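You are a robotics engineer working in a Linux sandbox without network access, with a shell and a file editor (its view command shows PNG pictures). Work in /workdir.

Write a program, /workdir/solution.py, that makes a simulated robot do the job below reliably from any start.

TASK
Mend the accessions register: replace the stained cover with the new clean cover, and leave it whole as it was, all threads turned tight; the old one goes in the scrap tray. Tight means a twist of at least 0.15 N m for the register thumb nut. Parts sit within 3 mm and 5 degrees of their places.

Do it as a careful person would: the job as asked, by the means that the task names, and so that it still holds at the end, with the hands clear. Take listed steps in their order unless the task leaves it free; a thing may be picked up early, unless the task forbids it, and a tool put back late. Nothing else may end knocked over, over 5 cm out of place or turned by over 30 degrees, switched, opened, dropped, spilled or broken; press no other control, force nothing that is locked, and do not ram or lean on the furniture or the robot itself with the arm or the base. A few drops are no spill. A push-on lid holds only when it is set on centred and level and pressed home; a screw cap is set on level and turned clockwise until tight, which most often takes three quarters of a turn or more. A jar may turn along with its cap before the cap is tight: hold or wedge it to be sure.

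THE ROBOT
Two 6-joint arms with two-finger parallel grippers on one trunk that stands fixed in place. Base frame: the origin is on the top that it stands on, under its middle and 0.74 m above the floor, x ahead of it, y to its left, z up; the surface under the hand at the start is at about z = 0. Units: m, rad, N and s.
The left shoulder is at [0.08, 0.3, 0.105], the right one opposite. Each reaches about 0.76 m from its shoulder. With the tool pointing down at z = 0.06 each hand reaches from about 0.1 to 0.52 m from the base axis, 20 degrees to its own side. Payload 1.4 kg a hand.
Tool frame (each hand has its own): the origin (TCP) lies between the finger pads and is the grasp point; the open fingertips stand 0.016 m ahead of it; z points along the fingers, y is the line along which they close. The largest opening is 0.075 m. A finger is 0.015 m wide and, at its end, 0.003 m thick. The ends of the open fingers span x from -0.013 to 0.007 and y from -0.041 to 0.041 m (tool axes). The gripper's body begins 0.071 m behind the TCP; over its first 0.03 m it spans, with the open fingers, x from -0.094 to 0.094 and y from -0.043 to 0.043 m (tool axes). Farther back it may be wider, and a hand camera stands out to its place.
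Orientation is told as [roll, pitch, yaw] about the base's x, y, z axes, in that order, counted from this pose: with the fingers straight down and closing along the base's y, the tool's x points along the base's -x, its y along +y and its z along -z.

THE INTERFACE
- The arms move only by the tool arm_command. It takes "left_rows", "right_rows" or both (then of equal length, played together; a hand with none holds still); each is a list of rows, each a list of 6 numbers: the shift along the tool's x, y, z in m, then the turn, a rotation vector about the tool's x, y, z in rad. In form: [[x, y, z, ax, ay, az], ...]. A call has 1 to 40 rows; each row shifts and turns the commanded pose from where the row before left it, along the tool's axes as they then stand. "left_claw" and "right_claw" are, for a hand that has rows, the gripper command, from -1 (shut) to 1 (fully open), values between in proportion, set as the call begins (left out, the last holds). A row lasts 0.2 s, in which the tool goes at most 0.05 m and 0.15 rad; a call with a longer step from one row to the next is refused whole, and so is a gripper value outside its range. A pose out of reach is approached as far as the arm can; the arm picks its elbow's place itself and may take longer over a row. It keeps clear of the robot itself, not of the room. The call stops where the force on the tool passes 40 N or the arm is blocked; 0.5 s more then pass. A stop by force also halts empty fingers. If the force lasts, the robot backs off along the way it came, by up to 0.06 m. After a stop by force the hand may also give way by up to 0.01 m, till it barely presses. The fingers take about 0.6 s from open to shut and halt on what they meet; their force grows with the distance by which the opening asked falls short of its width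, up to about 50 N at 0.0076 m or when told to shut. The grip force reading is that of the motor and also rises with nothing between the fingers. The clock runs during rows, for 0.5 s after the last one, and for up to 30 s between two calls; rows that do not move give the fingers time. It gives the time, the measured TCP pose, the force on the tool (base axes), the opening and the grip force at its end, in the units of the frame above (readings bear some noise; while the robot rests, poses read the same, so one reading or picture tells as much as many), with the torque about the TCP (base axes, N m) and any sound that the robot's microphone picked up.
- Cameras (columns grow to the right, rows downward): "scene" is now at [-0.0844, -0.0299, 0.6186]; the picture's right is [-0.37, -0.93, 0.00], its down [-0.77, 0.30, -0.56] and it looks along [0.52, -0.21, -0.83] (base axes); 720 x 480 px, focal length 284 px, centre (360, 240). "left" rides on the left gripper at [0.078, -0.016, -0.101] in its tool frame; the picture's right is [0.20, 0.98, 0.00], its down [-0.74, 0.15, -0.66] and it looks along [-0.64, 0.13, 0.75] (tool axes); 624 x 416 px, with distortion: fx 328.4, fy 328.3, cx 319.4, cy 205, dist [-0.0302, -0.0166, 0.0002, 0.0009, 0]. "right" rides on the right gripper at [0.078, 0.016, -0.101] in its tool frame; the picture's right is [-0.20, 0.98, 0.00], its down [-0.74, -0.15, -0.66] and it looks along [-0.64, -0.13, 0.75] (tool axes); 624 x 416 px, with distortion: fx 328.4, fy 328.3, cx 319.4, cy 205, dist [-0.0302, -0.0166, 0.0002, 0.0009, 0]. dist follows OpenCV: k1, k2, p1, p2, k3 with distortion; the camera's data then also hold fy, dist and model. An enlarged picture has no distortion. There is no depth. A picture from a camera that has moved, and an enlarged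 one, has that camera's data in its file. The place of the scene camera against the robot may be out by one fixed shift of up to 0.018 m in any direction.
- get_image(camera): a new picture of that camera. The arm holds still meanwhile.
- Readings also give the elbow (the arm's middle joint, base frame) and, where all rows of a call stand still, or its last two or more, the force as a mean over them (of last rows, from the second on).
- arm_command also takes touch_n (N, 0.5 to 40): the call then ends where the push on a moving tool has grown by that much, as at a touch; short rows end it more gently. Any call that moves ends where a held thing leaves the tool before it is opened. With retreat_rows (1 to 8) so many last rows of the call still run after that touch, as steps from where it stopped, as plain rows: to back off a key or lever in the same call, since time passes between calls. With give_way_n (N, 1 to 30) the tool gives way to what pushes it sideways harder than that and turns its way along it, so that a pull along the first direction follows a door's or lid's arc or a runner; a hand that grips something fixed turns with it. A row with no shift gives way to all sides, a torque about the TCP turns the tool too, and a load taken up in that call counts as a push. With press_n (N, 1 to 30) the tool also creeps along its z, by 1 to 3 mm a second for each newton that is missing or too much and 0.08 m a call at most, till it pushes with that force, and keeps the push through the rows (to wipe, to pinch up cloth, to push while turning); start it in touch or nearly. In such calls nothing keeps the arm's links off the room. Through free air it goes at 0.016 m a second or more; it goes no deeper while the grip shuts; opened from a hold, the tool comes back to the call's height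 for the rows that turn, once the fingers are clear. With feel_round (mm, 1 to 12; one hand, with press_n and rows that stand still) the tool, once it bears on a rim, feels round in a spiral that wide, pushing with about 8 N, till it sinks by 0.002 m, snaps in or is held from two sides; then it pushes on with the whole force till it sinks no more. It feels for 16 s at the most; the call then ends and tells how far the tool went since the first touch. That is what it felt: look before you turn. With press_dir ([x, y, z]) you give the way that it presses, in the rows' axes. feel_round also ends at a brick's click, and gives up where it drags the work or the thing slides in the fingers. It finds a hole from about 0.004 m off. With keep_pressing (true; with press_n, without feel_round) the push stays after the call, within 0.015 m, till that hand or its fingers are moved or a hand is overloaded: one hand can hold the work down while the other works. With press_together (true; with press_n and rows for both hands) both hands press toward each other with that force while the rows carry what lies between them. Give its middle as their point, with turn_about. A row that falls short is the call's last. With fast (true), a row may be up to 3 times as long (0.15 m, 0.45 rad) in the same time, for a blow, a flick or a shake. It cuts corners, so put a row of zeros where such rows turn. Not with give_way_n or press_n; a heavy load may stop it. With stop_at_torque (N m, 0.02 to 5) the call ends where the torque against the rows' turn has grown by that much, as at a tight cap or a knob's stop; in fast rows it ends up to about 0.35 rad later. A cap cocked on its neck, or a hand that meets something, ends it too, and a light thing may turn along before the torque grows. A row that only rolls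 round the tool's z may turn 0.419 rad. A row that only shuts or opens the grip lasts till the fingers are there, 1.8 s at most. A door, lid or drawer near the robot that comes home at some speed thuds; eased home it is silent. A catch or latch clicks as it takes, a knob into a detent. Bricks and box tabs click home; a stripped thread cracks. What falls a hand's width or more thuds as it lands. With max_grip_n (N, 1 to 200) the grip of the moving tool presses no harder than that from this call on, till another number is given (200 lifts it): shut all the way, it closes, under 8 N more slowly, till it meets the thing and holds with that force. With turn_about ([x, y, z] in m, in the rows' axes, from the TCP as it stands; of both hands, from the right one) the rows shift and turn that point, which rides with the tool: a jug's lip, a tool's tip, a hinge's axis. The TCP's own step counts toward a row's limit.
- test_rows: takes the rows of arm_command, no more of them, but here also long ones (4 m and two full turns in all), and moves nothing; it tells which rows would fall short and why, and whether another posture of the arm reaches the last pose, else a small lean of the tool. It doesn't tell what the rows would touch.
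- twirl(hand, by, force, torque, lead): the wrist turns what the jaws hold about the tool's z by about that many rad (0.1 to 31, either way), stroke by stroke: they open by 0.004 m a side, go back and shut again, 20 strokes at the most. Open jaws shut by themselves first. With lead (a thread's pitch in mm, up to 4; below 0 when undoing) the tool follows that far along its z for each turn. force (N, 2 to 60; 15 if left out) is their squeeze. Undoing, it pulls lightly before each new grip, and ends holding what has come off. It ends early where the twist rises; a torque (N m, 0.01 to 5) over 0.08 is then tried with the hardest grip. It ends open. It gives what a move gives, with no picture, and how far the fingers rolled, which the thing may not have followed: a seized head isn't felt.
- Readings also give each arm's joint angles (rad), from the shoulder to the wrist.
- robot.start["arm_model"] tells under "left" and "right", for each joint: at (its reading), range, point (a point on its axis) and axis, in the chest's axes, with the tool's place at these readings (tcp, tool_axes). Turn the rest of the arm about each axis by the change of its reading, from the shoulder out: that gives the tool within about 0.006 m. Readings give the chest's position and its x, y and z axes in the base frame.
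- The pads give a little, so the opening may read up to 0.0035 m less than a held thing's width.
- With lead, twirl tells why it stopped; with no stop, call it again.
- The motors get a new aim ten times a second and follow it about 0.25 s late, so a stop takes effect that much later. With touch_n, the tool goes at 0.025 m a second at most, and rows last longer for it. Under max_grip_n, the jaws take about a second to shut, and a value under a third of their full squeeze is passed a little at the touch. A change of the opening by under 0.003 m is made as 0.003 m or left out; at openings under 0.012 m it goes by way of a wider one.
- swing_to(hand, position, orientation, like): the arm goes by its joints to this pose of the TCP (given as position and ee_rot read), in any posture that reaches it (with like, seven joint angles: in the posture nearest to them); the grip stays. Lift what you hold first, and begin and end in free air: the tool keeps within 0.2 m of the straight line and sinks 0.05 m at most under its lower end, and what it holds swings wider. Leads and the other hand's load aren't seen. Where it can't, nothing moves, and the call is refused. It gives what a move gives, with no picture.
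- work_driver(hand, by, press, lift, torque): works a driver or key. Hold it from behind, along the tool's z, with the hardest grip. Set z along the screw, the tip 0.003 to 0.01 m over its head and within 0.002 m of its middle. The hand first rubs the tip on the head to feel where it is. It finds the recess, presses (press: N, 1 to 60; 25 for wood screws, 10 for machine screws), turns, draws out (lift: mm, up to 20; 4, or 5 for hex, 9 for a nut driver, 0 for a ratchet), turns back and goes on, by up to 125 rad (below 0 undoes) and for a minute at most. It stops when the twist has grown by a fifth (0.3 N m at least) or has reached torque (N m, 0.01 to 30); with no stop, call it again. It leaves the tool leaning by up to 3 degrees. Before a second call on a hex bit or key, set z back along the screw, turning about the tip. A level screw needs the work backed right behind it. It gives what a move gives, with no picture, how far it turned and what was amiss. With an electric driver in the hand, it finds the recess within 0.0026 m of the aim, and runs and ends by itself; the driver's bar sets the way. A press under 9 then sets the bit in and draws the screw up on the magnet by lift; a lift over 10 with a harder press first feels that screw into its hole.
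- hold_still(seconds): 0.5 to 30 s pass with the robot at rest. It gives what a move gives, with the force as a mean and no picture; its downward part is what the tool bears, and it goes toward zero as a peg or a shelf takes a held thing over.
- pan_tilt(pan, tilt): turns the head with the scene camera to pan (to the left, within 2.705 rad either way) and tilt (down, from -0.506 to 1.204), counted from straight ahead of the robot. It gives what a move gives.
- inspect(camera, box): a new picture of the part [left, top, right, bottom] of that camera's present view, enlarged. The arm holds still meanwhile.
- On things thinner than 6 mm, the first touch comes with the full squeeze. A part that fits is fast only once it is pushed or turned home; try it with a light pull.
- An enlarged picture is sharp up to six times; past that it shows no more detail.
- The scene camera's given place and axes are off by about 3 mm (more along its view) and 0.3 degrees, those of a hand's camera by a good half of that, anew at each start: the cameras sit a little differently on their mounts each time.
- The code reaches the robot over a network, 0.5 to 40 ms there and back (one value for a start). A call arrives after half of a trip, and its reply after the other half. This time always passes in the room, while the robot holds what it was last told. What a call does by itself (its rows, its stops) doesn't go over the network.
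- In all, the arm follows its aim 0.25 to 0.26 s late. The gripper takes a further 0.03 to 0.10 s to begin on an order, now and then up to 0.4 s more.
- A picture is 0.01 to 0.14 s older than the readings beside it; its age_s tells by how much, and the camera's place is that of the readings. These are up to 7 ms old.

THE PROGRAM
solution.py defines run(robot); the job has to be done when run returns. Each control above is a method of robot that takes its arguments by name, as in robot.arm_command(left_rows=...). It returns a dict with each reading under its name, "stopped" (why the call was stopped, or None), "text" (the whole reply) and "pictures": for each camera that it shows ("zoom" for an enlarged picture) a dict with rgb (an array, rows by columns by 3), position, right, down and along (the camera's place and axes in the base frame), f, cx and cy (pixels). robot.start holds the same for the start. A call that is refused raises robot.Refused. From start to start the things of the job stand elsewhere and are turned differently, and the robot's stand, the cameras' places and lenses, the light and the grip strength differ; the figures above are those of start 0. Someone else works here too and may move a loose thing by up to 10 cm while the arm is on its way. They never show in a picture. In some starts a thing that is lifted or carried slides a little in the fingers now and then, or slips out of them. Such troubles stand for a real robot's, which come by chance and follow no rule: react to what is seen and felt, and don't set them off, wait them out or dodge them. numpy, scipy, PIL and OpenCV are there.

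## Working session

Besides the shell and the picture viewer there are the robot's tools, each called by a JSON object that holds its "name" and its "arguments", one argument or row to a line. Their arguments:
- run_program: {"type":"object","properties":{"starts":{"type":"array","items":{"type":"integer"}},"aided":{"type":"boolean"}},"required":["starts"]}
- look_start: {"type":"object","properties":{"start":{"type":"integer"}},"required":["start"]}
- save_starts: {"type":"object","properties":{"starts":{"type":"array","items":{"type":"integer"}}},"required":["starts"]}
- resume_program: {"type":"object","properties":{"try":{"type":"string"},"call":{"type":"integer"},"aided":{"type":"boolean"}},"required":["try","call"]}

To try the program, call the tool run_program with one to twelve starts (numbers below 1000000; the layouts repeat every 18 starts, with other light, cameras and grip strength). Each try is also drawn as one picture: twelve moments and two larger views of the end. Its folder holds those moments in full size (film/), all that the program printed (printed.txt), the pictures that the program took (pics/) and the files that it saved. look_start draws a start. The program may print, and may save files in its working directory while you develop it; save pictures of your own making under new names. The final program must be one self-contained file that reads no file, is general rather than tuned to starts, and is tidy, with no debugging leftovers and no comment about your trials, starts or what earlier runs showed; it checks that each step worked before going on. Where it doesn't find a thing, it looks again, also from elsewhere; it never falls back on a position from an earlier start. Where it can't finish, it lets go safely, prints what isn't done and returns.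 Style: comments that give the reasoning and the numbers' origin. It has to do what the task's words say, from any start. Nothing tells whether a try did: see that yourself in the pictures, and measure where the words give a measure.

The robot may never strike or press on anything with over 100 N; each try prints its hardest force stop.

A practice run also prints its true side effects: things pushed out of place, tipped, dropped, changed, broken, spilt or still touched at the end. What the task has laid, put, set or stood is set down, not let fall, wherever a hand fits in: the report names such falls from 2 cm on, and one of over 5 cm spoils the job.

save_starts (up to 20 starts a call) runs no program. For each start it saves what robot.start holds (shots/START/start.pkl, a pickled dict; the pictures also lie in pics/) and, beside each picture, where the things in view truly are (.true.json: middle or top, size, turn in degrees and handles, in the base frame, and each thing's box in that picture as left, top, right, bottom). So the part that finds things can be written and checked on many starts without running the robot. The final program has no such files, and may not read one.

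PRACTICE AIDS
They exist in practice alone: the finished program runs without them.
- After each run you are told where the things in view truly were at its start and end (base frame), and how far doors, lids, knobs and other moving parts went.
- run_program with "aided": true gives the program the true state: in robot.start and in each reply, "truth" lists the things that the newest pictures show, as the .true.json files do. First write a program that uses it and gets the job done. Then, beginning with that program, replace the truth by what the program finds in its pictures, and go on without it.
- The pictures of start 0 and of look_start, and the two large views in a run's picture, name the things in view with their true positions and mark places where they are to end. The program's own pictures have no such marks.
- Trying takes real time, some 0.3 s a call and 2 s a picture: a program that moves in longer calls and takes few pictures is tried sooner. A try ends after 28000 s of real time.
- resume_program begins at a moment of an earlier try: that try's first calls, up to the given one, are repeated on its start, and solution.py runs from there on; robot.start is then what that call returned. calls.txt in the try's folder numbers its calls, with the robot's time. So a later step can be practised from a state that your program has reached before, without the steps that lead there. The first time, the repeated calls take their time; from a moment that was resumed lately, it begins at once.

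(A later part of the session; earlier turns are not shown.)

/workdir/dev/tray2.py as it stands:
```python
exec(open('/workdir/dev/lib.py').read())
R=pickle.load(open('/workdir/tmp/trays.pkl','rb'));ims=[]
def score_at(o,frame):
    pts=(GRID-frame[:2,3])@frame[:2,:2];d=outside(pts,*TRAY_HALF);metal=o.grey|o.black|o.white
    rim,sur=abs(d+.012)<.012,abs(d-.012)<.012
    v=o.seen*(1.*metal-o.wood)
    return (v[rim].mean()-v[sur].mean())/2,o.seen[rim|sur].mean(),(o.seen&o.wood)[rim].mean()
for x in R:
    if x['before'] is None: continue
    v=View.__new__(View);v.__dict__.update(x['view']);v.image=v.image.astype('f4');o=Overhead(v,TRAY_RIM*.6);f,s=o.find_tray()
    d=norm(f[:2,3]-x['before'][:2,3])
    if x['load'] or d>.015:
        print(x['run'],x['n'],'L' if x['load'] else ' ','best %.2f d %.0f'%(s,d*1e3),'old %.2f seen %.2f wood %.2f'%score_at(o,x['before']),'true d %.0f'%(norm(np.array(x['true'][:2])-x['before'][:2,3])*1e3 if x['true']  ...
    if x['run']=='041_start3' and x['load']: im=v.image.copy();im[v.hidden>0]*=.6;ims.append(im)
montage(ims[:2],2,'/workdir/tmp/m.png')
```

```bash
cd /workdir; cat src/p1*.py src/p2*.py
```

```text
"""Mend the accessions register: swap its stained cover for the clean one.

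One hand holds the register down while the other unscrews the two thumb nuts and parks them
on the table. The stained cover is lifted off its posts and laid in the scrap tray, the clean
one is lowered onto the posts, and the nuts are screwed on again and turned tight.

The motors' readings are degrees off the truth, so each arm calibrates itself from its own
pictures of the covers, which are flat, level and of known size. The scene camera finds
things roughly; a hand's camera measures them again just before the hand takes hold.
"""
import itertools

import cv2
import numpy as np
from numpy.linalg import inv, norm
from scipy.linalg import block_diag
from scipy.ndimage import binary_closing, binary_fill_holes, binary_opening, distance_transform_edt, gaussian_filter1d
from scipy.spatial.distance import cdist
from scipy.spatial.transform import Rotation

# Sizes of the parts, measured in enlarged pictures. A cover's frame has its origin in the
# middle of its underside; x runs from the black binding bar toward the free end.
HALF_LENGTH, HALF_WIDTH, BOARD = 0.105, 0.075, 0.003
BAR_X, BAR_HALF, BAR_TOP = -0.091, 0.014, 0.014
HOLE_Y, HOLE_RADIUS = 0.0423, 0.00365
GOLD_X, GOLD_Y = (-0.06485, 0.09375), 0.0639      # the printed gold frame
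PAGE_X, PAGE_Y = (-0.1042, 0.1018), 0.0718        # the pages, in the frame of a cover bound on them
PAGES_TOP, POST_TOP = 0.022, 0.0453               # above the table
POST_RADIUS, TIP_RADIUS = 0.00283, 0.002
POST_CONE = 0.003                                 # a nut sinks this far before its thread bites
NUT_RADIUS, NUT_HEIGHT, NUT_HUB = 0.0122, 0.013, 0.0028
NUT_FACE, BORE_RADIUS = 0.0117, 0.00325
NUT_MIDDLE = (NUT_HUB + NUT_HEIGHT) / 2           # of the knurl
PITCH, THREAD_TURNS = 0.001, 6.0
TRAY_HALF, TRAY_FLOOR, TRAY_RIM = (0.125, 0.100), 0.004, 0.024
COVER_SIZE = HALF_LENGTH, HALF_WIDTH
RIM = np.array([(x, y, 0) for x in np.linspace(-1, 1, 5) for y in np.linspace(-1, 1, 4) if max(abs(x), abs(y)) == 1])
COVER_RIM = RIM * (*COVER_SIZE, 0)
POSTS = np.array([(BAR_X, -HOLE_Y, BAR_TOP), (BAR_X, HOLE_Y, BAR_TOP)])
FINGERTIP = 0.016                                 # ahead of the TCP
FULL_OPENING = 0.075
# A finger's outline as its camera sees it, fitted to many pictures: tool x, distance from the pad's face, tool z.
FINGER_OUTLINE = np.array([(-46.7, 1.7, -33), (-15.8, -0.3, 2), (-3.6, -0.3, 15.4), (7, -0.1, 14.8),
                           (6.9, 2.5, 13), (7.1, 6.9, -12.2), (7.2, 22.7, -50)]) / 1000


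class Trouble(Exception):
    """A step did not work out."""


# ---------------------------------------------------------------------------------- geometry

UP = np.array([0.0, 0.0, 1.0])
FINGERS_DOWN = np.diag([-1.0, 1.0, -1.0])


def spin(vector):
    return Rotation.from_rotvec(vector).as_matrix()


def unspin(matrix):
    return Rotation.from_matrix(matrix).as_rotvec()


def pose(position=(0, 0, 0), rotation=np.eye(3)):
    result = np.eye(4)
    result[:3, :3], result[:3, 3] = rotation, position
    return result


def level(position, yaw):
    return pose(position, spin(yaw * UP))


def pointing_down(position, yaw):
    return pose(position, spin(yaw * UP) @ FINGERS_DOWN)


def raised(frame, height):
    return pose(height * UP) @ frame


def place(frame, points):
    return np.asarray(points, float) @ frame[:3, :3].T + frame[:3, 3]


def place_in_each(frames, points):
    return points @ frames[:, :3, :3].swapaxes(1, 2) + frames[:, None, :3, 3]


def heading(frame):
    return np.arctan2(frame[1, 0], frame[0, 0])


def bearing(vector):
    return np.arctan2(vector[1], vector[0])


def tilt_of(frame):
    return np.arccos(min(abs(frame[2, 2]), 1))


def tool_yaw(frame):
    return np.arctan2(-frame[..., 0, 1], frame[..., 1, 1])


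def wrap(angle):
    return (angle + np.pi) % (2 * np.pi) - np.pi


def gap(start, end):
    """Shift and turn from one pose to another, in the axes that both are given in."""
    return np.r_[end[:3, 3] - start[:3, 3], unspin(end[:3, :3] @ start[:3, :3].T)]


def nudged(frame, twist):
    return pose(frame[:3, 3] + twist[:3], spin(twist[3:]) @ frame[:3, :3])


def eased(count):
    """Shares of a path for that many rows, gentler at both ends so the soft arm doesn't swing."""
    share = np.arange(1, count + 1) / count
    return share - 0.6 * np.sin(2 * np.pi * share) / (2 * np.pi)


def box_corners(x_span, y_span, z_span):
    return np.array(list(itertools.product(x_span, y_span, z_span)), float)


def ring(centre, radius, count=16):
    angle = np.arange(count) * 2 * np.pi / count
    return np.asarray(centre) + radius * np.c_[np.cos(angle), np.sin(angle), 0 * angle]


# --------------------------------------------------------------- fitting outlines to pictures

class View:
    """A picture with its camera's model."""

    def __init__(self, picture):
        self.image = picture['rgb'].astype(np.float32)
        self.size = np.array(self.image.shape[1::-1])
        axes = np.array([picture['right'], picture['down'], picture['along']]).T
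        self.pose = pose(picture['position'], Rotation.from_matrix(axes).as_matrix())
        self.focal = np.array([picture['f'], picture.get('fy', picture['f'])])
        # The given centre counts from the picture's corner, OpenCV from a pixel's middle.
        self.centre = np.array([picture['cx'], picture['cy']]) - 0.5
        self.distortion = picture.get('dist')
        self.hidden = np.zeros(self.image.shape[:2], np.uint8)

    def pixels(self, points):
        """Where points, given in the camera's frame, appear."""
        depth = np.maximum(points[..., 2], 1e-3)
        x, y = points[..., 0] / depth, points[..., 1] / depth
        if self.distortion is not None:
            k1, k2, p1, p2, k3 = self.distortion
            r2 = np.minimum(x * x + y * y, 2.0)       # the polynomial folds back far outside
            gain = 1 + r2 * (k1 + r2 * (k2 + r2 * k3))
            x, y = (x * gain + 2 * p1 * x * y + p2 * (r2 + 2 * x * x),
                    y * gain + p1 * (r2 + 2 * y * y) + 2 * p2 * x * y)
        return np.stack([x, y], -1) * self.focal + self.centre

    def along_sight(self, points, height):
        """Where the lines of sight through these points of the base frame cross a height."""
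        eye = self.pose[:3, 3]
        return eye + (points - eye) * (height - eye[2]) / (points[..., 2:] - eye[2])

    def box(self, point, width):
        """A part of the picture, that many pixels wide, about a point in the camera's frame."""
        size = np.array([width, width * 2 // 3])
        corner = np.clip(self.pixels(point) - size / 2, 0, self.size - size).astype(int)
        return np.r_[corner, corner + size].tolist()

    def hide(self, points):
        """Mark what lies behind a convex body, given in the camera's frame, as unseen."""
        outline = np.clip(self.pixels(points), -5000, 5000).astype(np.int32)
        cv2.fillConvexPoly(self.hidden, cv2.convexHull(outline), 1)

    def hide_balls(self, centres, radii):
        """The same for balls, given in the base frame."""
        for centre, radius in zip(place(inv(self.pose), centres), radii):
            if centre[2] > radius:
                sight = Rotation.align_vectors([centre], [UP])[0].as_matrix()
                self.hide(place(pose(centre, sight), ring((0, 0, 0), radius)))

    def shows(self, pixels):
        inside = ((pixels > 3) & (pixels < self.size - 4)).all(-1)
        column, row = np.moveaxis(np.clip(pixels, 0, self.size - 1).astype(int), -1, 0)
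        return inside & (self.hidden[row, column] == 0)

    def colours(self, pixels):
        pixels = pixels.astype(np.float32)
        return cv2.remap(self.image, pixels[..., 0], pixels[..., 1], cv2.INTER_LINEAR,
                         borderMode=cv2.BORDER_REPLICATE)


# Each kind of edge weighs red, green and blue so that the sum rises from inside to outside.
# Polished brass mirrors its surroundings, so on it any change of colour counts.
STEP, THIN_LINE, ANY_CHANGE = 0, 1, 2
GOLD_LINE = (0, 1, 0, THIN_LINE)
BOARD_EDGE = (-0.3, 1, -0.7, STEP)
BAR_EDGE = (1, 0, -0.3, STEP)
PAPER_EDGE = (0, 0, -1, STEP)
POST_EDGE = (0, 0, 1, STEP)
TO_DARKER = (-0.33, -0.33, -0.33, STEP)
TO_BRIGHTER = (0.33, 0.33, 0.33, STEP)
BRASS_EDGE = (0, 0, 0, ANY_CHANGE)


def line(start, end, outward, kind, step=0.004):
    """Samples of a straight edge, each a row of point, direction, outward side and kind."""
    start, end = np.array(start, float), np.array(end, float)
    count = int(norm(end - start) / step)
    points = np.linspace(start, end, count + 2)[1:-1]
    return np.c_[points, np.tile(np.r_[(end - start) / norm(end - start), outward, kind], (count, 1))]


def circle(centre, radius, kind, count=20):
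    outward = ring((0, 0, 0), 1, count)
    return np.c_[centre + radius * outward, np.cross(UP, outward), outward, np.tile(kind, (count, 1))]


def cover_edges(eye, on_register=False):
    """The edges of a cover that show from that eye, which is given in the cover's frame."""
    long, wide, inner = HALF_LENGTH, HALF_WIDTH, BAR_X + BAR_HALF
    edges = [line((x, -GOLD_Y, BOARD), (x, GOLD_Y, BOARD), (1, 0, 0), GOLD_LINE) for x in GOLD_X]
    for side in (-1, 1):
        y, outward, facing = side * wide, (0, side, 0), side * eye[1] > wide
        edges.append(line((GOLD_X[0], side * GOLD_Y, BOARD), (GOLD_X[1], side * GOLD_Y, BOARD),
                          outward, GOLD_LINE))
        edges.append(line((-long, y, BAR_TOP), (inner, y, BAR_TOP), outward,
                          TO_DARKER if facing else BAR_EDGE, 0.003))
        # Where a side of the register faces the eye, its pages blur the board's outline.
        if not (facing and on_register):
            z = 0 if facing else BOARD
            edges.append(line((inner + 0.007, y, z), (long, y, z), outward, BOARD_EDGE))
        if not on_register:
            edges.append(circle(np.array([BAR_X, side * HOLE_Y, BAR_TOP]), HOLE_RADIUS, TO_BRIGHTER))
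    if not (eye[0] > long and on_register):
        z = 0 if eye[0] > long else BOARD
        edges.append(line((long, -wide, z), (long, wide, z), (1, 0, 0), BOARD_EDGE))
    for x, foot, outward in ((-long, 0, -1), (inner, BOARD, 1)):
        facing = outward * (eye[0] - x) > 0
        edges.append(line((x, -wide, BAR_TOP), (x, wide, BAR_TOP), (outward, 0, 0),
                          TO_DARKER if facing else BAR_EDGE))
        if facing:
            edges.append(line((x, -wide, foot), (x, wide, foot), (outward, 0, 0), BAR_EDGE))
    return np.vstack(edges)


def register_edges(eye):
    return cover_edges(eye, on_register=True)


def page_edges(eye):
    """The bare register: the outline of its top page, and those of its posts and their tips."""
    edges = [line((x, -PAGE_Y, 0), (x, PAGE_Y, 0), (outward, 0, 0), PAPER_EDGE, 0.003)
             for x, outward in zip(PAGE_X, (-1, 1))]
    for side in (-1, 1):
        y, foot = side * PAGE_Y, np.array([BAR_X, side * HOLE_Y, 0])
        tip, toward = foot + (POST_TOP - PAGES_TOP) * UP, (eye - foot) * [1, 1, 0] / norm((eye - foot)[:2])
        edges.append(line((PAGE_X[0], y, 0), (PAGE_X[1], y, 0), (0, side, 0), PAPER_EDGE, 0.003))
        edges.append(circle(tip, TIP_RADIUS, TO_DARKER))
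        base = circle(foot, POST_RADIUS, POST_EDGE, 32)
        edges.append(base[base[:, 6:9] @ toward > 0.3])
        for outward in (np.cross(UP, toward), np.cross(toward, UP)):
            aside = POST_RADIUS * outward
            edges.append(line(foot + aside, tip + aside - POST_CONE * UP, outward, POST_EDGE, 0.002))
    return np.vstack(edges)


def nut_edges(eye):
    """The face that is turned to the eye, out to the roots of the knurl; its bore; the near side of the other rim."""
    near, bore, far = (NUT_HEIGHT, NUT_HEIGHT, NUT_HUB) if eye[2] > NUT_MIDDLE else (NUT_HUB, 0, NUT_HEIGHT)
    toward, slope = eye * [1, 1, 0] / norm(eye[:2]), abs(eye[2] - NUT_MIDDLE) / norm(eye[:2])
    face, rim = circle(near * UP, NUT_FACE, BRASS_EDGE, 48), circle(far * UP, NUT_RADIUS, BRASS_EDGE, 48)
    edges = [rim[rim[:, 6:9] @ toward > 0.3]]
    # Seen edge on, face and bore shrink to one line, which any straight edge would match several times over.
    edges += [face, circle(bore * UP, BORE_RADIUS, BRASS_EDGE, 32)] if slope > 0.2 else [face[face[:, 6:9] @ toward > 0]]
    for outward in (np.cross(UP, toward), np.cross(toward, UP)) if slope < 0.8 else ():
        side = NUT_RADIUS * outward
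        edges.append(line(side + NUT_HUB * UP, side + NUT_HEIGHT * UP, outward, BRASS_EDGE, 0.001))
    return np.vstack(edges)


def untouched_edges(eye):
    """The register with its nuts and the foot of its lower board. Without them, its pages can pass for a gold line."""
    edges = [register_edges(eye)]
    for outward, half, length in zip(np.eye(2, 3) * np.sign(eye), COVER_SIZE, COVER_SIZE[::-1]):
        if eye @ outward > half:
            middle, along = half * outward - PAGES_TOP * UP, length * np.cross(UP, outward)
            edges.append(line(middle - along, middle + along, outward, BOARD_EDGE))
    edges += [nut_edges(eye - foot)[::2] + np.pad(foot, (0, 10)) for foot in POSTS]
    return np.vstack(edges)


def finger_edges(eye, width):
    """The dark fingers against whatever is behind them, in the tool's frame."""
    edges = []
    for side in (-1, 1):
        corners = (FINGER_OUTLINE + (0, width / 2, 0)) * (1, side, 1)
        edges += [line(start, end, side * np.cross(eye - start, end - start), TO_BRIGHTER, 0.002)
                  for start, end in zip(corners, corners[1:])]
    return np.vstack(edges)


def find_edges(view, frame, edges, reach):
    """Seek each sample's edge across its direction, up to that many pixels to either side."""
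    points = place(frame, edges[:, :3])
    pixels = view.pixels(points)
    along = view.pixels(place(frame, edges[:, :3] + 1e-4 * edges[:, 3:6])) - pixels
    along /= norm(along, axis=1)[:, None] + 1e-12
    across = np.c_[-along[:, 1], along[:, 0]]
    outward = ((view.pixels(place(frame, edges[:, :3] + 1e-4 * edges[:, 6:9])) - pixels) * across).sum(1)
    across *= np.sign(outward)[:, None]
    offsets = np.arange(-reach - 5, reach + 6)
    track = pixels[:, None] + offsets[:, None] * across[:, None]
    profile = np.mean([view.colours(track + shift * along[:, None]) for shift in (-1.5, 0, 1.5)], 0)
    # The square root evens out the grain between dark and bright places.
    profile = np.sqrt(profile + 4)
    signal = (profile * edges[:, None, 9:12]).sum(-1)
    half_line = max(1.0, 5 * np.median(abs(outward)))          # 0.5 mm, in pixels
    response = np.choose(edges[:, 12:].astype(int), [
        2.5 * gaussian_filter1d(signal, 1.0, order=1),
        -2 * half_line ** 2 * gaussian_filter1d(signal, half_line, order=2),
        2.5 * norm(gaussian_filter1d(profile, 1.2, axis=1, order=1), axis=-1)])[:, 4:-4]
    before, here, after = response[:, :-2], response[:, 1:-1], response[:, 2:]
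    score = np.where((here >= before) & (here > after), here, 0) * (1 - 0.5 * (offsets[5:-5] / reach) ** 2)
    best = np.arange(len(edges)), score.argmax(1)
    bend = np.minimum(before[best] - 2 * here[best] + after[best], -1e-9)
    shift = np.clip(best[1] - reach + 0.5 * (before[best] - after[best]) / bend, -reach, reach)
    found = pixels + shift[:, None] * across
    seen = (points[:, 2] > 0.02) & view.shows(pixels)
    return found, across, seen, seen & view.shows(found) & (score[best] > 0.45)


THOROUGH = 90            # starts of a fit; so many find the best one from anywhere within an arm's first errors


class Fit:
    """The pose in the camera's frame at which a model's edges lie best on a picture.

    The doubt is the covariance of the shift and turn away from the guess. It holds the fit
    wherever the visible edges don't, and tells how far to seek.
    """

    def __init__(self, view, model, guess, doubt, tries=1):
        blur = np.sqrt(np.trace(doubt[:3, :3]) + 0.05 ** 2 * np.trace(doubt[3:, 3:]))
        widest = np.clip(1.5 * blur * view.focal[0] / norm(guess[:3, 3]), 5, 20)
        reaches = [reach for reach in (20, 14, 10, 7, 5, 3, 3) if reach <= widest]
        best = self.descend(view, model, guess, inv(doubt), np.zeros(6), reaches)
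        # A false fit mostly lies next to the true one, so two starts in three are near the best so far.
        for index, step in enumerate(np.random.default_rng(0).multivariate_normal(np.zeros(6), doubt, tries - 1)):
            start = best[1] + 0.8 * step if index % 3 else step
            best = max(best, self.descend(view, model, guess, inv(doubt), start, reaches), key=lambda fit: fit[0])
        self.merit, self.twist, self.doubt, matched, seen = best
        self.pose = nudged(guess, self.twist)
        # Lengthwise and crosswise edges must both agree, or a thing that has been pushed along
        # one of its sides would pass.
        self.matched = len(matched)
        self.share = min((matched[:, 6:8] ** 2).sum(0) / np.maximum((seen[:, 6:8] ** 2).sum(0), 12))
        self.convincing = self.matched >= 35 and self.share > 0.4

    @staticmethod
    def descend(view, model, guess, prior, twist, reaches):
        for reach in reaches:
            frame = nudged(guess, twist)
            edges = model(inv(frame)[:3, 3])
            found, across, seen, sharp = find_edges(view, frame, edges, reach)
            found, across = found[sharp], across[sharp]
            for step in range(5):
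                frame = nudged(guess, twist)
                points = place(frame, edges[sharp, :3])
                miss = ((view.pixels(points) - found) * across).sum(1)
                slope = across * view.focal / points[:, 2:]
                slope = np.c_[slope, -(slope * points[:, :2]).sum(1) / points[:, 2]]
                jacobian = np.c_[slope, np.cross(points - frame[:3, 3], slope)]
                # Stray edges fade out as the scale shrinks. Neighbouring samples share their
                # errors, so three of them count as one.
                scale = max(0.6 * reach / (1 + 0.6 * step), 0.7)
                weight = 1 / (3 * scale ** 2 * (1 + (miss / scale) ** 2) ** 2)
                certainty = jacobian.T @ (jacobian * weight[:, None]) + prior
                twist = twist - np.linalg.solve(certainty, jacobian.T @ (weight * miss) + prior @ twist)
        merit = np.sum(1 / (1 + miss ** 2)) - twist @ prior @ twist
        return merit, twist, inv(certainty), edges[sharp][abs(miss) < 1.5], edges[seen]


def fit_in_base(view, model, guess, doubt, tries):
    """A fit whose poses and doubts are all in the base frame."""
    axes = np.kron(np.eye(2), view.pose[:3, :3])
    fit = Fit(view, model, inv(view.pose) @ guess, axes.T @ doubt @ axes, tries)
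    fit.pose, fit.doubt = view.pose @ fit.pose, axes @ fit.doubt @ axes.T
    return fit


def fit_fallen_nut(views, middle):
    """The pose of a nut that may lie any way up, or None. From one side a tilted disc passes for its mirror image."""
    attitudes = [spin(axis) for tilt, count in ((0, 1), (0.6, 5), (np.pi / 2, 10), (np.pi - 0.6, 5), (np.pi, 1))
                 for axis in ring(0 * UP, tilt, count)]
    arm_doubt = np.diag(np.repeat([0.002, 0.03], 3) ** 2)          # between one view and the next

    def in_both(found, shift, views):
        doubt, merit = np.diag(np.repeat([shift, 0.25], 3) ** 2), 0
        for view in views:
            fit = fit_in_base(view, nut_edges, found, doubt, tries=10)
            found, doubt, merit = fit.pose, fit.doubt + arm_doubt, merit + fit.merit
        return merit, found

    # A round's best pose, even if wrong, tells better where the middle is. The right one has a merit of 95 to 170.
    most, best = 0, None
    for shift in (0.008, 0.004, 0.004, 0.003, 0.003, 0.002):
        views = views[::-1]
        guesses = [pose(middle, axes) @ pose(-NUT_MIDDLE * UP) for axes in attitudes]
        merit, found = max((in_both(guess, shift, views) for guess in guesses), key=lambda result: result[0])
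        if merit < 1.05 * most and most > 95:
            break
        if merit > most:
            most, best = merit, found
        middle = place(found, NUT_MIDDLE * UP)
    return best if most > 80 else None
```

```bash
cd /workdir; cat src/p3*.py; timeout 500 python dev/tray2.py
```

```text
# ------------------------------------------------------------------ finding things from above

CELL = 0.004
GRID = np.dstack(np.meshgrid(np.arange(-0.24, 0.84, CELL), np.arange(-0.76, 0.76, CELL), indexing='ij'))
PATCH = np.dstack(np.meshgrid(*[np.arange(-46, 47) * CELL] * 2, indexing='ij'))      # room for the tray at any yaw


def cells(points):
    """The grid's row and column under each point."""
    index = np.rint((points[..., :2] - GRID[0, 0]) / CELL).astype(int)
    return tuple(np.moveaxis(np.clip(index, 0, np.array(GRID.shape[:2]) - 1), -1, 0))


def outside(points, half_length, half_width):
    """How far points lie outside a rectangle about the origin; negative within."""
    return np.maximum(abs(points[..., 0]) - half_length, abs(points[..., 1]) - half_width)


class Overhead:
    """A picture redrawn as seen from straight above, true for things at one height.

    Its cells are sorted by their colour relative to the table's wood, which cancels the light
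    and the camera's tint. The limits lie between the log ratios measured on the parts.
    """

    def __init__(self, view, height):
        self.view, self.height = view, height
        points = place(inv(view.pose), np.dstack([GRID, np.full(GRID.shape[:2], height)]))
        pixels = view.pixels(points)
        self.seen = view.shows(pixels) & (points[..., 2] > 0.05)
        colour = np.log(view.colours(pixels) + 4)
        # Most of what is orange in front of the robot is the table.
        orange = (np.diff(colour) < -0.15).all(-1) & (outside(GRID - (0.25, 0), 0.25, 0.5) < 0)
        wood = np.median(colour[self.seen & orange], axis=0)
        red, green, blue = np.moveaxis(colour - wood, -1, 0)
        redness, yellowness = red - green, green - blue
        grey = (redness < -0.19) & (yellowness < -0.2)
        self.wood = (abs(redness) < 0.12) & (abs(yellowness) < 0.16) & (green > -1.1)
        self.red = (redness > 0.2) & (yellowness < -0.15)
        self.stain = (abs(redness - 0.02) < 0.18) & (yellowness < -0.18) & (green > -0.5)
        self.black = (redness < -0.1) & (yellowness < -0.2) & (green < -0.4)
        self.grey = grey & (green > -0.6) & (green < 0.3)
        self.white = grey & (green >= 0.3)
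        self.brass = (yellowness - redness > 0.18) & (yellowness > -0.1)

    def votes(self, pattern):
        """A pattern is a list of a region, the cells that speak for it, and those against it. Hidden ones abstain."""
        return [(region, (self.seen * (1.0 * pro - contra)).astype(np.float32)) for region, pro, contra in pattern]

    def match(self, pattern, turn):
        """The level pose at which a pattern agrees best with the colours, and how well (1 is perfect)."""
        votes = self.votes(pattern)

        def best_at(yaw):
            points = PATCH @ spin(yaw * UP)[:2, :2]
            score = 0
            for region, vote in votes:
                weight = region(points).astype(np.float32)
                score += cv2.filter2D(vote, -1, weight / weight.sum() / len(votes), borderType=cv2.BORDER_CONSTANT)
            cell = np.unravel_index(score.argmax(), score.shape)
            return score[cell], yaw, *GRID[cell]

        coarse = max(best_at(yaw) for yaw in np.arange(0, turn, np.radians(10)))
        score, yaw, x, y = max(best_at(coarse[1] + step) for step in np.radians(np.arange(-6, 6.1, 1.5)))
        return level((x, y, 0), yaw), score

    def match_tilted(self, pattern, guess):
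        """The same near a guess, at any tilt and height: of random poses, the best tenth breeds the next lot."""
        samples = [(np.insert(PATCH[region(PATCH)][::3], 2, 0, axis=1), vote) for region, vote in self.votes(pattern)]
        random, middle, spread = np.random.default_rng(0), np.zeros(6), np.diag(np.repeat([0.015, 0.2], 3) ** 2)
        for _ in range(15):
            twists = random.multivariate_normal(middle, spread, 600)
            axes = (spin(twists[:, 3:]) @ guess[:3, :3]).swapaxes(1, 2)
            origins = (raised(guess, self.height)[:3, 3] + twists[:, :3])[:, None]
            scores = np.mean([vote[cells(self.view.along_sight(points @ axes + origins, self.height))].mean(1)
                              for points, vote in samples], axis=0)
            best = twists[np.argsort(scores)[-60:]]
            middle, spread = best.mean(0), 0.5 * (spread + np.cov(best.T))
        return nudged(raised(guess, self.height), middle), scores.max()

    def cover_pattern(self, stained, paper):
        """White round a cover counts against it with the weight given for paper: the leaflet shows covers too."""
        def bar(points):
            return outside(points - (BAR_X, 0), BAR_HALF, HALF_WIDTH) < 0

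        def red_part(points):
            return outside(points - (-0.066, 0), 0.009, HALF_WIDTH) < 0

        def telling_part(points):          # where the old cover has its stain
            return outside(points - (0.04, -0.015), 0.055, 0.05) < 0

        def board(points):
            return outside(points - (BAR_HALF, 0), HALF_LENGTH - BAR_HALF, HALF_WIDTH) < 0

        def surround(points):
            return abs(outside(points, HALF_LENGTH, HALF_WIDTH) - 0.015) < 0.008

        own, other = (self.stain, self.red) if stained else (self.red, self.stain)
        return [(bar, self.black, ~self.black & ~self.brass), (red_part, self.red, ~self.red),
                (telling_part, own, ~own + 2 * other), (board, own | other, ~own & ~other),
                (surround, self.wood | self.grey | self.white, paper * self.white + self.red)]

    def find_cover(self, stained):
        return self.match(self.cover_pattern(stained, 4), 2 * np.pi)

    def find_fallen_cover(self, stained, leaflet):
        """It may lie tilted, and partly on the white pages; by then the leaflet's place is known."""
        self.seen &= leaflet == 0
        pattern = self.cover_pattern(stained, 0)
        found, score = self.match_tilted(pattern, self.match(pattern, 2 * np.pi)[0])
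        # Colours tell its distance poorly, but its lowest corner must be on the table or little above.
        above = found[2, 3] - place(found, COVER_RIM)[:, 2].min() + 0.005
        return pose(self.view.along_sight(found[:3, 3], above), found[:3, :3]), score

    def find_pages(self):
        def page(points):
            return outside(points, HALF_LENGTH, PAGE_Y) < 0

        def surround(points):
            return abs(outside(points, HALF_LENGTH, PAGE_Y) - 0.015) < 0.012

        return self.match([(page, self.white, ~self.white), (surround, ~self.white, 3 * self.white)], np.pi)

    def find_nuts(self):
        """The middles of patches of brass. A nut fills over 0.55 of its patch, a post or print at most 0.25."""
        share = cv2.GaussianBlur((self.seen & self.brass).astype(np.float32), (0, 0), 0.5 * NUT_RADIUS / CELL)
        centres = cv2.connectedComponentsWithStats((share > 0.3).astype(np.uint8))[3][1:]
        return GRID[0, 0] + CELL * centres[:, ::-1]

    def find_tray(self):
        def rim(points):
            return abs(outside(points, *TRAY_HALF) + 0.012) < 0.012

        def surround(points):
            return abs(outside(points, *TRAY_HALF) - 0.012) < 0.012

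        metal = self.grey | self.black | self.white
        return self.match([(rim, metal, self.wood), (surround, self.wood, metal)], np.pi)


class Thing:
    """A part of the job: where it is believed to be, and how surely."""

    def __init__(self, name, edges, half_size):
        self.name, self.edges, self.half_size, self.rim = name, edges, half_size, RIM * (*half_size, 0)
        self.pose = self.doubt = None
        self.witness = None               # the arm that has measured that pose, if one has

    def lies(self, frame, shift, tilt=0.0):
        """Note a pose that is good to that shift. With no doubt of its tilt, its height is known too."""
        self.pose, self.witness = frame, None
        self.doubt = np.array([shift, shift, 0.1 * tilt, tilt, tilt, 6 * shift])

    def corners(self, margin):
        """Points whose hull holds a cover or a nut, in its own frame."""
        length, width = np.add(self.half_size, margin)
        if length == width:
            return np.vstack([ring(z * UP, width) for z in (0, NUT_HEIGHT)])
        return np.vstack([box_corners((-length, length), (-width, width), (0, BOARD)),
                          box_corners((-length, BAR_X + BAR_HALF), (-width, width), (BAR_TOP,))])

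    def distance(self, points):
        """How far points, seen from above, lie outside its outline."""
        return outside((points[..., :2] - self.pose[:2, 3]) @ self.pose[:2, :2], *self.half_size)


class Room:
    """Where the table is, and where something tall stands on it: the leaflet, by its white paper."""

    LEAN = 0.35          # the leaflet leans back by 0.5 m per m; only part of that is counted on

    def __init__(self):
        self.table = np.zeros(GRID.shape[:2], bool)
        self.tall = np.zeros(GRID.shape[:2], np.uint8)
        self.distance = np.ones(GRID.shape[:2])

    def add(self, overhead, low_things):
        low = np.any([thing.distance(GRID) < 0.01 for thing in low_things], axis=0)
        self.table |= binary_fill_holes(binary_closing(overhead.seen & overhead.wood | low, iterations=3))
        paper = binary_closing(overhead.seen & overhead.white & ~low, iterations=2)
        for outline in cv2.findContours(paper.astype(np.uint8), cv2.RETR_EXTERNAL, cv2.CHAIN_APPROX_SIMPLE)[0]:
            if cv2.contourArea(outline) * CELL ** 2 > 0.01:
                cv2.fillConvexPoly(self.tall, cv2.convexHull(outline), 1)
        if self.tall.any():
            self.distance = CELL * (distance_transform_edt(1 - self.tall) - distance_transform_edt(self.tall))

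    def clearance(self, points):
        return self.distance[cells(points)] + self.LEAN * points[..., 2]


036_start110 180 L best 0.55 d 0 old 0.53 seen 0.60 wood 0.00 true d -1
036_start113 168 L best 0.46 d 318 old 0.33 seen 0.37 wood 0.00 true d -1
036_start115 162 L best 0.51 d 4 old 0.49 seen 0.58 wood 0.00 true d -1
036_start119 158 L best 0.51 d 0 old 0.49 seen 0.56 wood 0.00 true d -1
036_start120 166 L best 0.52 d 6 old 0.47 seen 0.57 wood 0.00 true d -1
036_start121 186 L best 0.50 d 6 old 0.44 seen 0.59 wood 0.00 true d -1
036_start123 161 L best 0.50 d 343 old 0.46 seen 0.54 wood 0.00 true d -1
036_start124 182 L best 0.54 d 9 old 0.43 seen 0.57 wood 0.00 true d -1
036_start125 180 L best 0.49 d 0 old 0.50 seen 0.59 wood 0.00 true d -1
040_start1 198 L best 0.51 d 4 old 0.43 seen 0.53 wood 0.00 true d 8
040_start110 244 L best 0.50 d 299 old 0.41 seen 0.49 wood 0.00 true d -1
040_start122 294 L best 0.55 d 4 old 0.50 seen 0.58 wood 0.00 true d 14
040_start124 206   best 0.45 d 325 old 0.35 seen 0.80 wood 0.00 true d 22
040_start124 221   best 0.45 d 325 old 0.35 seen 0.80 wood 0.00 true d 22
040_start124 236   best 0.45 d 325 old 0.35 seen 0.80 wood 0.00 true d 22
040_start124 251   best 0.45 d 325 old 0.35 seen 0.81 wood 0.00 true d 22
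040_start124 266   best 0.45 d 325 old 0.35 seen 0.81 wood 0.00 true d 22
040_start124 281   best 0.45 d 325 old 0.35 seen 0.81 wood 0.00 true d 22
040_start124 296   best 0.45 d 356 old 0.35 seen 0.81 wood 0.00 true d 22
040_start125 177 L best 0.48 d 0 old 0.49 seen 0.58 wood 0.00 true d 12
040_start13 255 L best 0.50 d 9 old 0.41 seen 0.58 wood 0.00 true d 7
040_start9 232 L best 0.54 d 9 old 0.43 seen 0.57 wood 0.00 true d 8
041_start124 203   best 0.45 d 357 old 0.34 seen 0.80 wood 0.00 true d 22
041_start124 218   best 0.45 d 357 old 0.34 seen 0.80 wood 0.00 true d 22
041_start124 236 L best 0.51 d 6 old 0.40 seen 0.54 wood 0.00 true d 22
041_start13 256 L best 0.49 d 9 old 0.41 seen 0.58 wood 0.00 true d 7
041_start17 184 L best 0.52 d 0 old 0.52 seen 0.59 wood 0.00 true d 16
041_start3 198 L best 0.47 d 40 old 0.37 seen 0.44 wood 0.00 true d 11
041_start3 201 L best 0.59 d 37 old 0.40 seen 0.63 wood 0.07 true d 40
041_start3 237 L best 0.48 d 4 old 0.43 seen 0.51 wood 0.00 true d 11
041_start4 200 L best 0.54 d 6 old 0.45 seen 0.57 wood 0.00 true d 12
041_start6 178 L best 0.46 d 6 old 0.39 seen 0.51 wood 0.00 true d 19
041_start7 196 L best 0.50 d 301 old 0.39 seen 0.51 wood 0.00 true d 4
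```

```bash
cd /workdir; cat src/p4*.py
```

```text
# ------------------------------------------------------------------------------------ the arms

JOINTS = [0, 1, 3, 4, 5, 6]          # the third of the seven angles belongs to no real joint
SHOULDER, WRIST_PITCH, WRIST_YAW, WRIST_ROLL = 1, 3, 4, 5
# How far each joint trails its command while it slides (rad, at a reach of 0.37 m), and how stiffly
# its motor pulls (N m per rad); both measured by stepping the joints and reading angle and force.
FRICTION = np.array([7, 21, 19, 14, 13.5, 12]) * 1e-3
STIFFNESS = np.array([80, 80, 80, 10, 10, 10])
STILL = [0.0] * 6
# A figure for the wrist that takes the fingers up to 4 mm off in every direction, and back through the middle.
JIGGLE = np.sin(np.arange(1, 25)[:, None] * np.pi / 12 * [0, 0, 0, 2, 3, 1]) * [0, 0, 0, 0.02, 0.02, 0.015]
# The left hand in its tool frame, as balls of x, y, z and radius: body, camera and fingers.
HAND_BALLS = np.array([[-0.044, 0, -0.145, 0.045], [-0.044, 0, -0.095, 0.052], [0.02, 0, -0.105, 0.035],
                       [0.078, -0.018, -0.116, 0.028], [-0.01, 0.032, -0.057, 0.03], [-0.01, -0.032, -0.057, 0.03],
                       [0, 0.025, -0.002, 0.018], [0, -0.025, -0.002, 0.018]])
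HAND = slice(-len(HAND_BALLS), None)
FOOT_PLATE = 0.055, 0.1


class Chain:
    """An arm's kinematics as its motors see it. All methods work on whole batches."""

    def __init__(self, model, chest):
        self.home = np.array(model['at'])[JOINTS]
        self.low, self.high = np.array(model['range'])[JOINTS].T
        self.points = np.array(model['point'])[JOINTS] + chest
        self.axes = np.array(model['axis'])[JOINTS]
        self.axes /= norm(self.axes, axis=1)[:, None]
        self.cross = np.cross(np.eye(3), self.axes[:, None])
        axes = Rotation.from_matrix(np.array(model['tool_axes']).T).as_matrix()
        self.tool = pose(np.add(model['tcp'], chest), axes)
        self.base = self.points[0] * [1, 1, 0]

    def forward(self, angles):
        """The tool's poses, and a point on each joint's axis with that axis."""
        turns = np.atleast_2d(angles) - self.home
        rotation, shift = np.tile(np.eye(3), (len(turns), 1, 1)), np.zeros((len(turns), 3))
        points, axes = [], []
        for turn, point, axis, cross in zip(turns.T[..., None, None], self.points, self.axes, self.cross):
            points.append(rotation @ point + shift)
            axes.append(rotation @ axis)
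            rotation = rotation @ (np.eye(3) + np.sin(turn) * cross + (1 - np.cos(turn)) * cross @ cross)
            shift = points[-1] - rotation @ point
        tools = np.tile(np.eye(4), (len(turns), 1, 1))
        tools[:, :3, :3], tools[:, :3, 3] = rotation @ self.tool[:3, :3], rotation @ self.tool[:3, 3] + shift
        return tools, np.stack(points, 1), np.stack(axes, 1)

    def jacobian(self, angles, point):
        """How a point that rides on the tool moves with each joint."""
        _, points, axes = self.forward(angles)
        return np.cross(axes[0], point - points[0]).T

    def inverse(self, goals, seed=None):
        """Newton's method from an elbow-up posture; also tells which goals it has reached."""
        if seed is None:
            reach, home_reach = goals[:, :3, 3] - self.base, self.tool[:3, 3] - self.base
            swing = np.arctan2(reach[:, 1], reach[:, 0]) - np.arctan2(home_reach[1], home_reach[0])
            angles = np.tile(np.r_[self.home[0], 0.3, 1.7, 1.1, self.home[4:]], (len(goals), 1))
            angles[:, 0] += swing * np.sign(self.axes[0, 2])
            angles[:, 5] += wrap(tool_yaw(goals) - tool_yaw(self.tool) - swing) * np.sign(self.axes[5, 2])
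        else:
            angles = np.tile(seed, (len(goals), 1))
        busy = np.arange(len(goals))
        for _ in range(12):
            tools, points, axes = self.forward(angles[busy])
            turn = np.cross(tools[:, :3, :3], goals[busy, :3, :3], axis=1).sum(2) / 2
            miss = np.c_[goals[busy, :3, 3] - tools[:, :3, 3], turn]
            columns = np.concatenate([np.cross(axes, tools[:, None, :3, 3] - points), axes], 2)
            normal = columns @ columns.swapaxes(1, 2) + 1e-8 * np.eye(6)
            step = np.linalg.solve(normal, columns @ miss[..., None])[..., 0]
            size = abs(step).max(1)
            angles[busy] += step * (0.5 / np.maximum(size, 0.5))[:, None]
            busy = busy[size > 1e-4]
            if not len(busy):
                break
        angles[:, 5] = wrap(angles[:, 5])
        return angles, ~np.isin(np.arange(len(goals)), busy)

    def spare(self, angles):
        """How far the nearest joint is from its stop."""
        return np.minimum(angles - self.low, self.high - angles).min(-1)


class Arm:
    """One arm, commanded in true poses.

    What the readings get wrong is estimated by a Kalman filter. Its state holds the joints'
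    zero offsets, their passing play, the shift between this arm and the scene camera, and the
    pose of the thing last looked at.
    """

    OFFSET, PLAY, SHIFT, TARGET = slice(0, 6), slice(6, 12), slice(12, 15), slice(15, 21)
    PLAY_SIZE = 0.003        # rad; the scatter of camera poses at equal readings
    # The sizes of the errors are those of the robot's description.
    FIRST_DOUBT = np.diag(np.repeat([0.015, 0.035, PLAY_SIZE, 0.012, 0.002, 0], [3, 3, 6, 2, 1, 6]) ** 2)
    MARGIN = 0.04            # rad kept from a joint's stop, for the lead that friction needs

    def __init__(self, robot, side):
        self.robot, self.side = robot, side
        self.chain = Chain(robot.start['arm_model'][side], np.array(robot.start['chest position']))
        self.error, self.doubt = np.zeros(21), self.FIRST_DOUBT
        self.other = self.target = None
        self.load = self.held = None      # the thing in the jaws, and its pose in the camera's frame
        self.angles = self.chain.home
        self.take_reading(robot.start)
        self.aim = self.angles.copy()     # the joints' command: rows only shift it, so it must be tracked
        self.drag = np.ones(6)            # this arm's friction, as a share of the usual
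        self.lens = View(robot.start['pictures'][side])
        self.mount = self.find_mount()

    def find_mount(self):
        """The camera's pose in the tool's frame. It is up to 4 mm from where it is said to be; the fingers show how."""
        given, doubt = inv(self.lens.pose) @ self.read_pose, np.diag(np.repeat([0.002, 0.003], 3) ** 2)
        fit = Fit(self.lens, lambda eye: finger_edges(eye, self.width), given, doubt, tries=8)
        return inv(fit.pose if fit.matched > 70 else given)       # half of the outline

    def take_reading(self, reply):
        self.reply = reply
        rotation = Rotation.from_euler('xyz', self.reading('ee_rot')).as_matrix() @ FINGERS_DOWN
        self.read_pose = pose(self.reading('position'), rotation)
        # The pose is told with more digits than the angles.
        angles = self.chain.inverse(self.read_pose[None], self.reading('joint angles')[JOINTS])[0][0]
        moved, self.angles = abs(angles - self.angles), angles
        keep = np.ones_like(self.error)
        keep[self.PLAY] = np.exp(-moved / 0.1 - min(moved.sum() / 0.1, 0.2))
        self.error *= keep
        self.doubt = self.doubt * np.outer(keep, keep) + np.diag((1 - keep ** 2) * self.PLAY_SIZE ** 2)
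        self.doubt[self.OFFSET, self.OFFSET] += np.diag(0.001 ** 2 * moved)    # sag varies with posture

    def reading(self, name):
        return np.array(self.reply[f'{self.side}_{name}'])

    @property
    def width(self):
        return float(self.reading('width'))

    @property
    def pressing(self):
        """In free air the upward force reads at most 5 N."""
        return self.reading('wrist_force')[2] > 7

    def tool_at(self, angles, error=None):
        error = self.error if error is None else error
        tools = self.chain.forward(angles + error[..., self.OFFSET] + error[..., self.PLAY])[0]
        tools[:, :3, 3] += error[..., self.SHIFT]
        return tools

    @property
    def tool(self):
        return self.tool_at(self.angles)[0]

    @property
    def base(self):
        return self.chain.base + self.error[self.SHIFT]

    def body(self, angles=None):
        """Centres and radii of balls that fill the arm, sized from pictures of it."""
        angles = self.angles if angles is None else angles
        tools, joints, axes = self.chain.forward(angles + self.error[self.OFFSET])
        base, shoulder, elbow, wrist, knuckle, _ = joints.swapaxes(0, 1)
        knee = elbow + 0.2 * np.cross(wrist - elbow, axes[:, 2])        # the forearm is cranked
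        links = [(base * [1, 1, 0.3], base, 2, 0.055), (shoulder, elbow, 7, 0.045), (elbow, knee, 2, 0.055),
                 (knee, wrist, 7, 0.042), (wrist, knuckle, 2, 0.045)]
        hand = HAND_BALLS * [1, 1 if self.side == 'left' else -1, 1, 1]
        centres = [np.linspace(start, end, count, axis=1) for start, end, count, _ in links]
        centres.append(place_in_each(tools, hand[:, :3]))
        radii = np.repeat([link[3] for link in links], [link[2] for link in links])
        return np.concatenate(centres, 1) + self.error[self.SHIFT], np.r_[radii, hand[:, 3]]

    def own_room(self, angles):
        """How far the hand is from its own base, upper arm and foot plate. Below zero, the robot won't go on."""
        centres, radii = self.body(angles)
        apart = norm(centres[:, HAND, None] - centres[:, None, :9], axis=3) - radii[HAND, None] - radii[:9]
        ends = centres[:, [-5, -2, -1]] - self.base          # the camera and the fingertips
        plate = np.hypot(np.maximum(outside(ends, *FOOT_PLATE), 0), np.maximum(ends[..., 2] - 0.02, 0))
        plate -= (0.065, 0.03, 0.03)
        return np.minimum(apart.min((1, 2)), plate.min(1))

    def solve(self, goals, margin=MARGIN):
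        """The readings at which the tool truly has these poses, and which of them can be had."""
        angles, reached = self.chain.inverse(pose(-self.error[self.SHIFT]) @ np.asarray(goals))
        angles -= self.error[self.OFFSET] + self.error[self.PLAY]
        return angles, reached & (self.chain.spare(angles) > margin)

    def solve_leaning(self, goals, most):
        """As solve, but the tool may lean outward about its TCP: that lengthens the reach."""
        goals = np.array(goals)
        angles, reached = self.solve(goals)
        for lean in np.arange(0.02, most + 1e-6, 0.02):
            short = np.flatnonzero(~reached)
            if not len(short):
                break
            axes = np.cross(goals[short, :3, 3] - self.base, UP)
            leaning = goals[short]
            leaning[:, :3, :3] = spin(lean * axes / norm(axes, axis=1)[:, None]) @ leaning[:, :3, :3]
            angles[short], reached[short] = self.solve(leaning)
        return angles, reached

    # ---- moving

    def send(self, aims, opening=None, wait=0, **options):
        """Command these joint angles row by row, after so many rows of waiting for the jaws."""
        aims = np.clip(aims, self.chain.low + 0.005, self.chain.high - 0.005)
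        poses = self.chain.forward(np.vstack([self.aim, aims]))[0]
        longest = np.array([0.049, 0.147]) * (3 if options.get('fast') else 1)
        rows = [STILL] * wait
        for start, end in zip(poses, poses[1:]):
            twist = gap(start, end)
            count = int(max(norm(twist[:3]) / longest[0], norm(twist[3:]) / longest[1])) + 1
            for part in range(count):
                axes = nudged(start, twist * part / count)[:3, :3]
                rows.append(np.r_[twist[:3] @ axes, twist[3:] @ axes] / count)
        # Two rows at rest let the arm arrive, and give the force as a mean.
        rows = np.array(rows + [STILL] * 2).tolist()
        if opening is not None:
            options[self.side + '_claw'] = 2 * opening / FULL_OPENING - 1
        for first in range(0, len(rows), 40):
            reply = self.robot.arm_command(**{self.side + '_rows': rows[first:first + 40]}, **options)
            # A stop sets both arms' commands to where they are. A row that falls short does so for one.
            halted = [self, self.other] if reply['stopped'] else [self] if 'out of reach' in reply['text'] else []
            if halted:
                reply = self.robot.hold_still(seconds=0.5)
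            for arm in (self, self.other):
                arm.take_reading(reply)
                arm.aim = arm.angles.copy() if arm in halted else arm.aim
            if halted:
                return False
        self.aim = aims[-1]
        return True

    def friction(self, angles):
        """The shoulder's friction grows with its load, and so with the reach."""
        reach = norm((self.tool_at(angles)[0, :3, 3] - self.base)[:2])
        return FRICTION * self.drag * [1, reach / 0.37, 1, 1, 1, 1]

    def follow(self, path, touching=False, **options):
        """Go through these angles, each joint's command running ahead by its friction.

        A joint that is not to move keeps its command, so friction holds it exactly in place.
        """
        friction, lead, aims = self.friction(path[-1]), self.aim - self.angles, []
        for before, after in zip([self.angles, *path], path):
            # Two milliradians of travel swing the lead all the way over.
            share = np.minimum(abs(after - before) / 0.002, 1)
            lead = lead + share * (np.sign(after - before) * friction - lead)
            if not aims and not options.get('fast'):
                aims.append(before + lead)
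            aims.append(after + lead)
        if not self.send(np.array(aims), **options):
            return False
        if not (touching or self.pressing or options.get('fast')):
            # A joint that slid freely to the end trails by just its friction. So its miss tells
            # how wrong the friction and the tracked command are; less surely after a long swing.
            way = np.sign(lead) * (abs(lead) > 0.99 * friction)
            overshoot = way * (self.angles - path[-1]) * (0.8 if len(path) < 10 else 0.3)
            self.drag = np.clip(self.drag - 0.2 * np.clip(overshoot / FRICTION, -0.4, 0.4), 0.6, 1.5)
            self.aim = self.aim + way * (overshoot + self.friction(path[-1]) - friction)
        return True

    def line(self, goal, step=0.03, lean=0.1, **options):
        """Go straight to a pose, about that far in each row."""
        start = self.tool
        twist = gap(start, goal)
        count = int(1.3 * max(norm(twist[:3]) / step, norm(twist[3:]) / 0.11)) + 1
        path, reached = self.solve_leaning([nudged(start, twist * share) for share in eased(count)], lean)
        if not reached[-1] or abs(np.diff(np.vstack([self.angles, path[reached]]), axis=0)).max() > 1:
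            raise Trouble(f'the {self.side} hand cannot reach')
        return self.follow(path[reached], **options)

    def settle(self, goal, within=0.002):
        """Go straight to a pose, and again while the TCP is farther than that from it; less fussy each time."""
        for slack in (1, 1, 1, 2, 3):
            miss = gap(self.tool, goal)
            if norm(miss[:3]) < slack * within and abs(miss[5]) < slack * 0.03:
                return
            self.line(goal, step=0.015, lean=0.3)
            if self.pressing:
                return

    def dip_steps(self, goal, point):
        """The turns of shoulder and wrist that take a point of the load to its place at that pose."""
        here = self.load_pose @ pose(point)
        angles = self.angles + self.error[self.OFFSET]
        slopes = np.vstack([self.chain.jacobian(angles, here[:3, 3] - self.error[self.SHIFT]),
                            self.chain.forward(angles)[2][0, :, 2]])
        steps, joints = np.zeros(6), [SHOULDER, WRIST_PITCH, WRIST_YAW, WRIST_ROLL]
        steps[joints] = np.linalg.solve(slopes[:, joints], gap(here, goal @ pose(point))[[0, 1, 2, 5]])
        return steps

    def take_aim(self, goal, point):
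        """Inch the wrist till a dip of the shoulder alone will do. True if it was so already.

        Friction makes the big joints miss by millimetres, but a step of 0.002 rad in the wrist
        is only 0.4 mm at the fingers.
        """
        for attempt in range(6):
            steps = self.dip_steps(goal, point)
            way = np.sign(steps) * (abs(steps) > [1, 1, 1, 0.002, 0.002, 0.006])
            if not way.any():
                return attempt == 0
            # A joint that already pulls that way follows one to one; another is turned round gently.
            lead = np.maximum(way * (self.aim - self.angles), 0.8 * self.friction(self.angles))
            self.send(np.where(way, self.angles + steps + way * lead, self.aim)[None])
        return False

    def dip(self, goal, point, depth):
        """Turn the shoulder alone till the load just bears on that pose, and jiggle it on by that depth."""
        start, shoulder = self.angles, np.arange(6) == SHOULDER
        touch = start + shoulder * self.dip_steps(raised(goal, -0.0015), point)
        end = start + shoulder * self.dip_steps(raised(goal, -depth), point)
        self.follow(start + eased(6)[:, None] * (touch - start), touching=True)
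        self.follow(np.linspace(touch, end, len(JIGGLE)) + JIGGLE, touching=True)

    def jiggle(self, goal):
        """Work the load down to a pose. Under a light push it slips off whatever edge it has caught on."""
        end, reached = self.solve_leaning([goal], 0.1)
        if not reached[0]:
            raise Trouble(f'the {self.side} hand cannot reach')
        self.follow(np.linspace(self.angles, end[0], len(JIGGLE)) + JIGGLE, touching=True)

    def turn_load(self, angle):
        """Turn the command about the load's own axis, so that whatever push there is stays as it is."""
        load = self.chain.forward(self.aim)[0][0] @ inv(self.grip)
        poses = np.array([load @ level(0 * UP, share * angle) @ self.grip for share in eased(4)])
        self.send(self.chain.inverse(poses, self.aim)[0])

    def relax(self):
        """Stop pushing: bring the command back to where the arm is."""
        self.send(self.aim + eased(4)[:, None] * (self.angles - self.aim))

    def jaws(self, opening, force=None):
        options = {} if force is None else {'max_grip_n': force}
        self.send(self.aim[None], opening=opening, **options)

    # ---- looking

    def picture(self, around=None):
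        """A picture from the hand's camera, or an enlarged one about a point of the base frame."""
        if around is None:
            view = self.lens = View(self.robot.get_image(camera=self.side)['pictures'][self.side])
        else:
            box = self.lens.box(place(inv(self.camera()), around), 240)
            view = View(self.robot.inspect(camera=self.side, box=box)['pictures']['zoom'])
        for part in hand_outline(self.width):
            view.hide(place(inv(self.mount), part))
        return view

    def camera(self, error=None):
        return self.tool_at(self.angles, error)[0] @ self.mount

    @property
    def grip(self):
        """The tool's pose in the frame of its load."""
        return inv(self.mount @ self.held)

    @property
    def load_pose(self):
        return self.camera() @ self.held

    def measure(self, thing, view, tries=1):
        """Fit a thing that lies still. That corrects both its pose and the arm's errors."""
        error, doubt = self.error.copy(), self.doubt.copy()
        if self.target is not thing or thing.witness is not self:
            doubt[self.TARGET], doubt[:, self.TARGET] = 0, 0
        doubt[self.TARGET, self.TARGET] += np.diag(thing.doubt ** 2)

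        def sighted(state):
            return inv(self.camera(state)) @ nudged(thing.pose, state[self.TARGET])

        guess = sighted(error)
        slope = np.array([gap(guess, sighted(error + 1e-5 * unit)) / 1e-5 for unit in np.eye(len(error))]).T
        spread = slope @ doubt @ slope.T
        fit = Fit(view, thing.edges, guess, spread, tries)
        if not fit.convincing:
            return False
        gain = doubt @ slope.T @ inv(spread)
        for _ in range(3):            # repeated, because errors of degrees are not quite linear
            error = error + gain @ gap(sighted(error), fit.pose)
        thing.lies(nudged(thing.pose, error[self.TARGET]), 0.0004)
        thing.witness, self.target, error[self.TARGET] = self, thing, 0
        self.error, self.doubt = error, doubt - gain @ (spread - fit.doubt) @ gain.T
        return True


def hand_outline(width):
    """Convex parts of the hand in the tool's frame, a little large, as its camera sees them."""
    parts = [box_corners((-0.094, 0.02), (-0.05, 0.05), (-0.10, -0.071))]
    for side in (-1, 1):
        inner = side * (width / 2 - 0.001)
        tip = box_corners((-0.011, 0.007), (inner, inner + side * 0.006), (FINGERTIP + 0.001,))
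        root = box_corners((-0.03, 0.015), (inner, inner + side * 0.032), (-0.07,))
        parts.append(np.vstack([tip, root]))
    return parts
```

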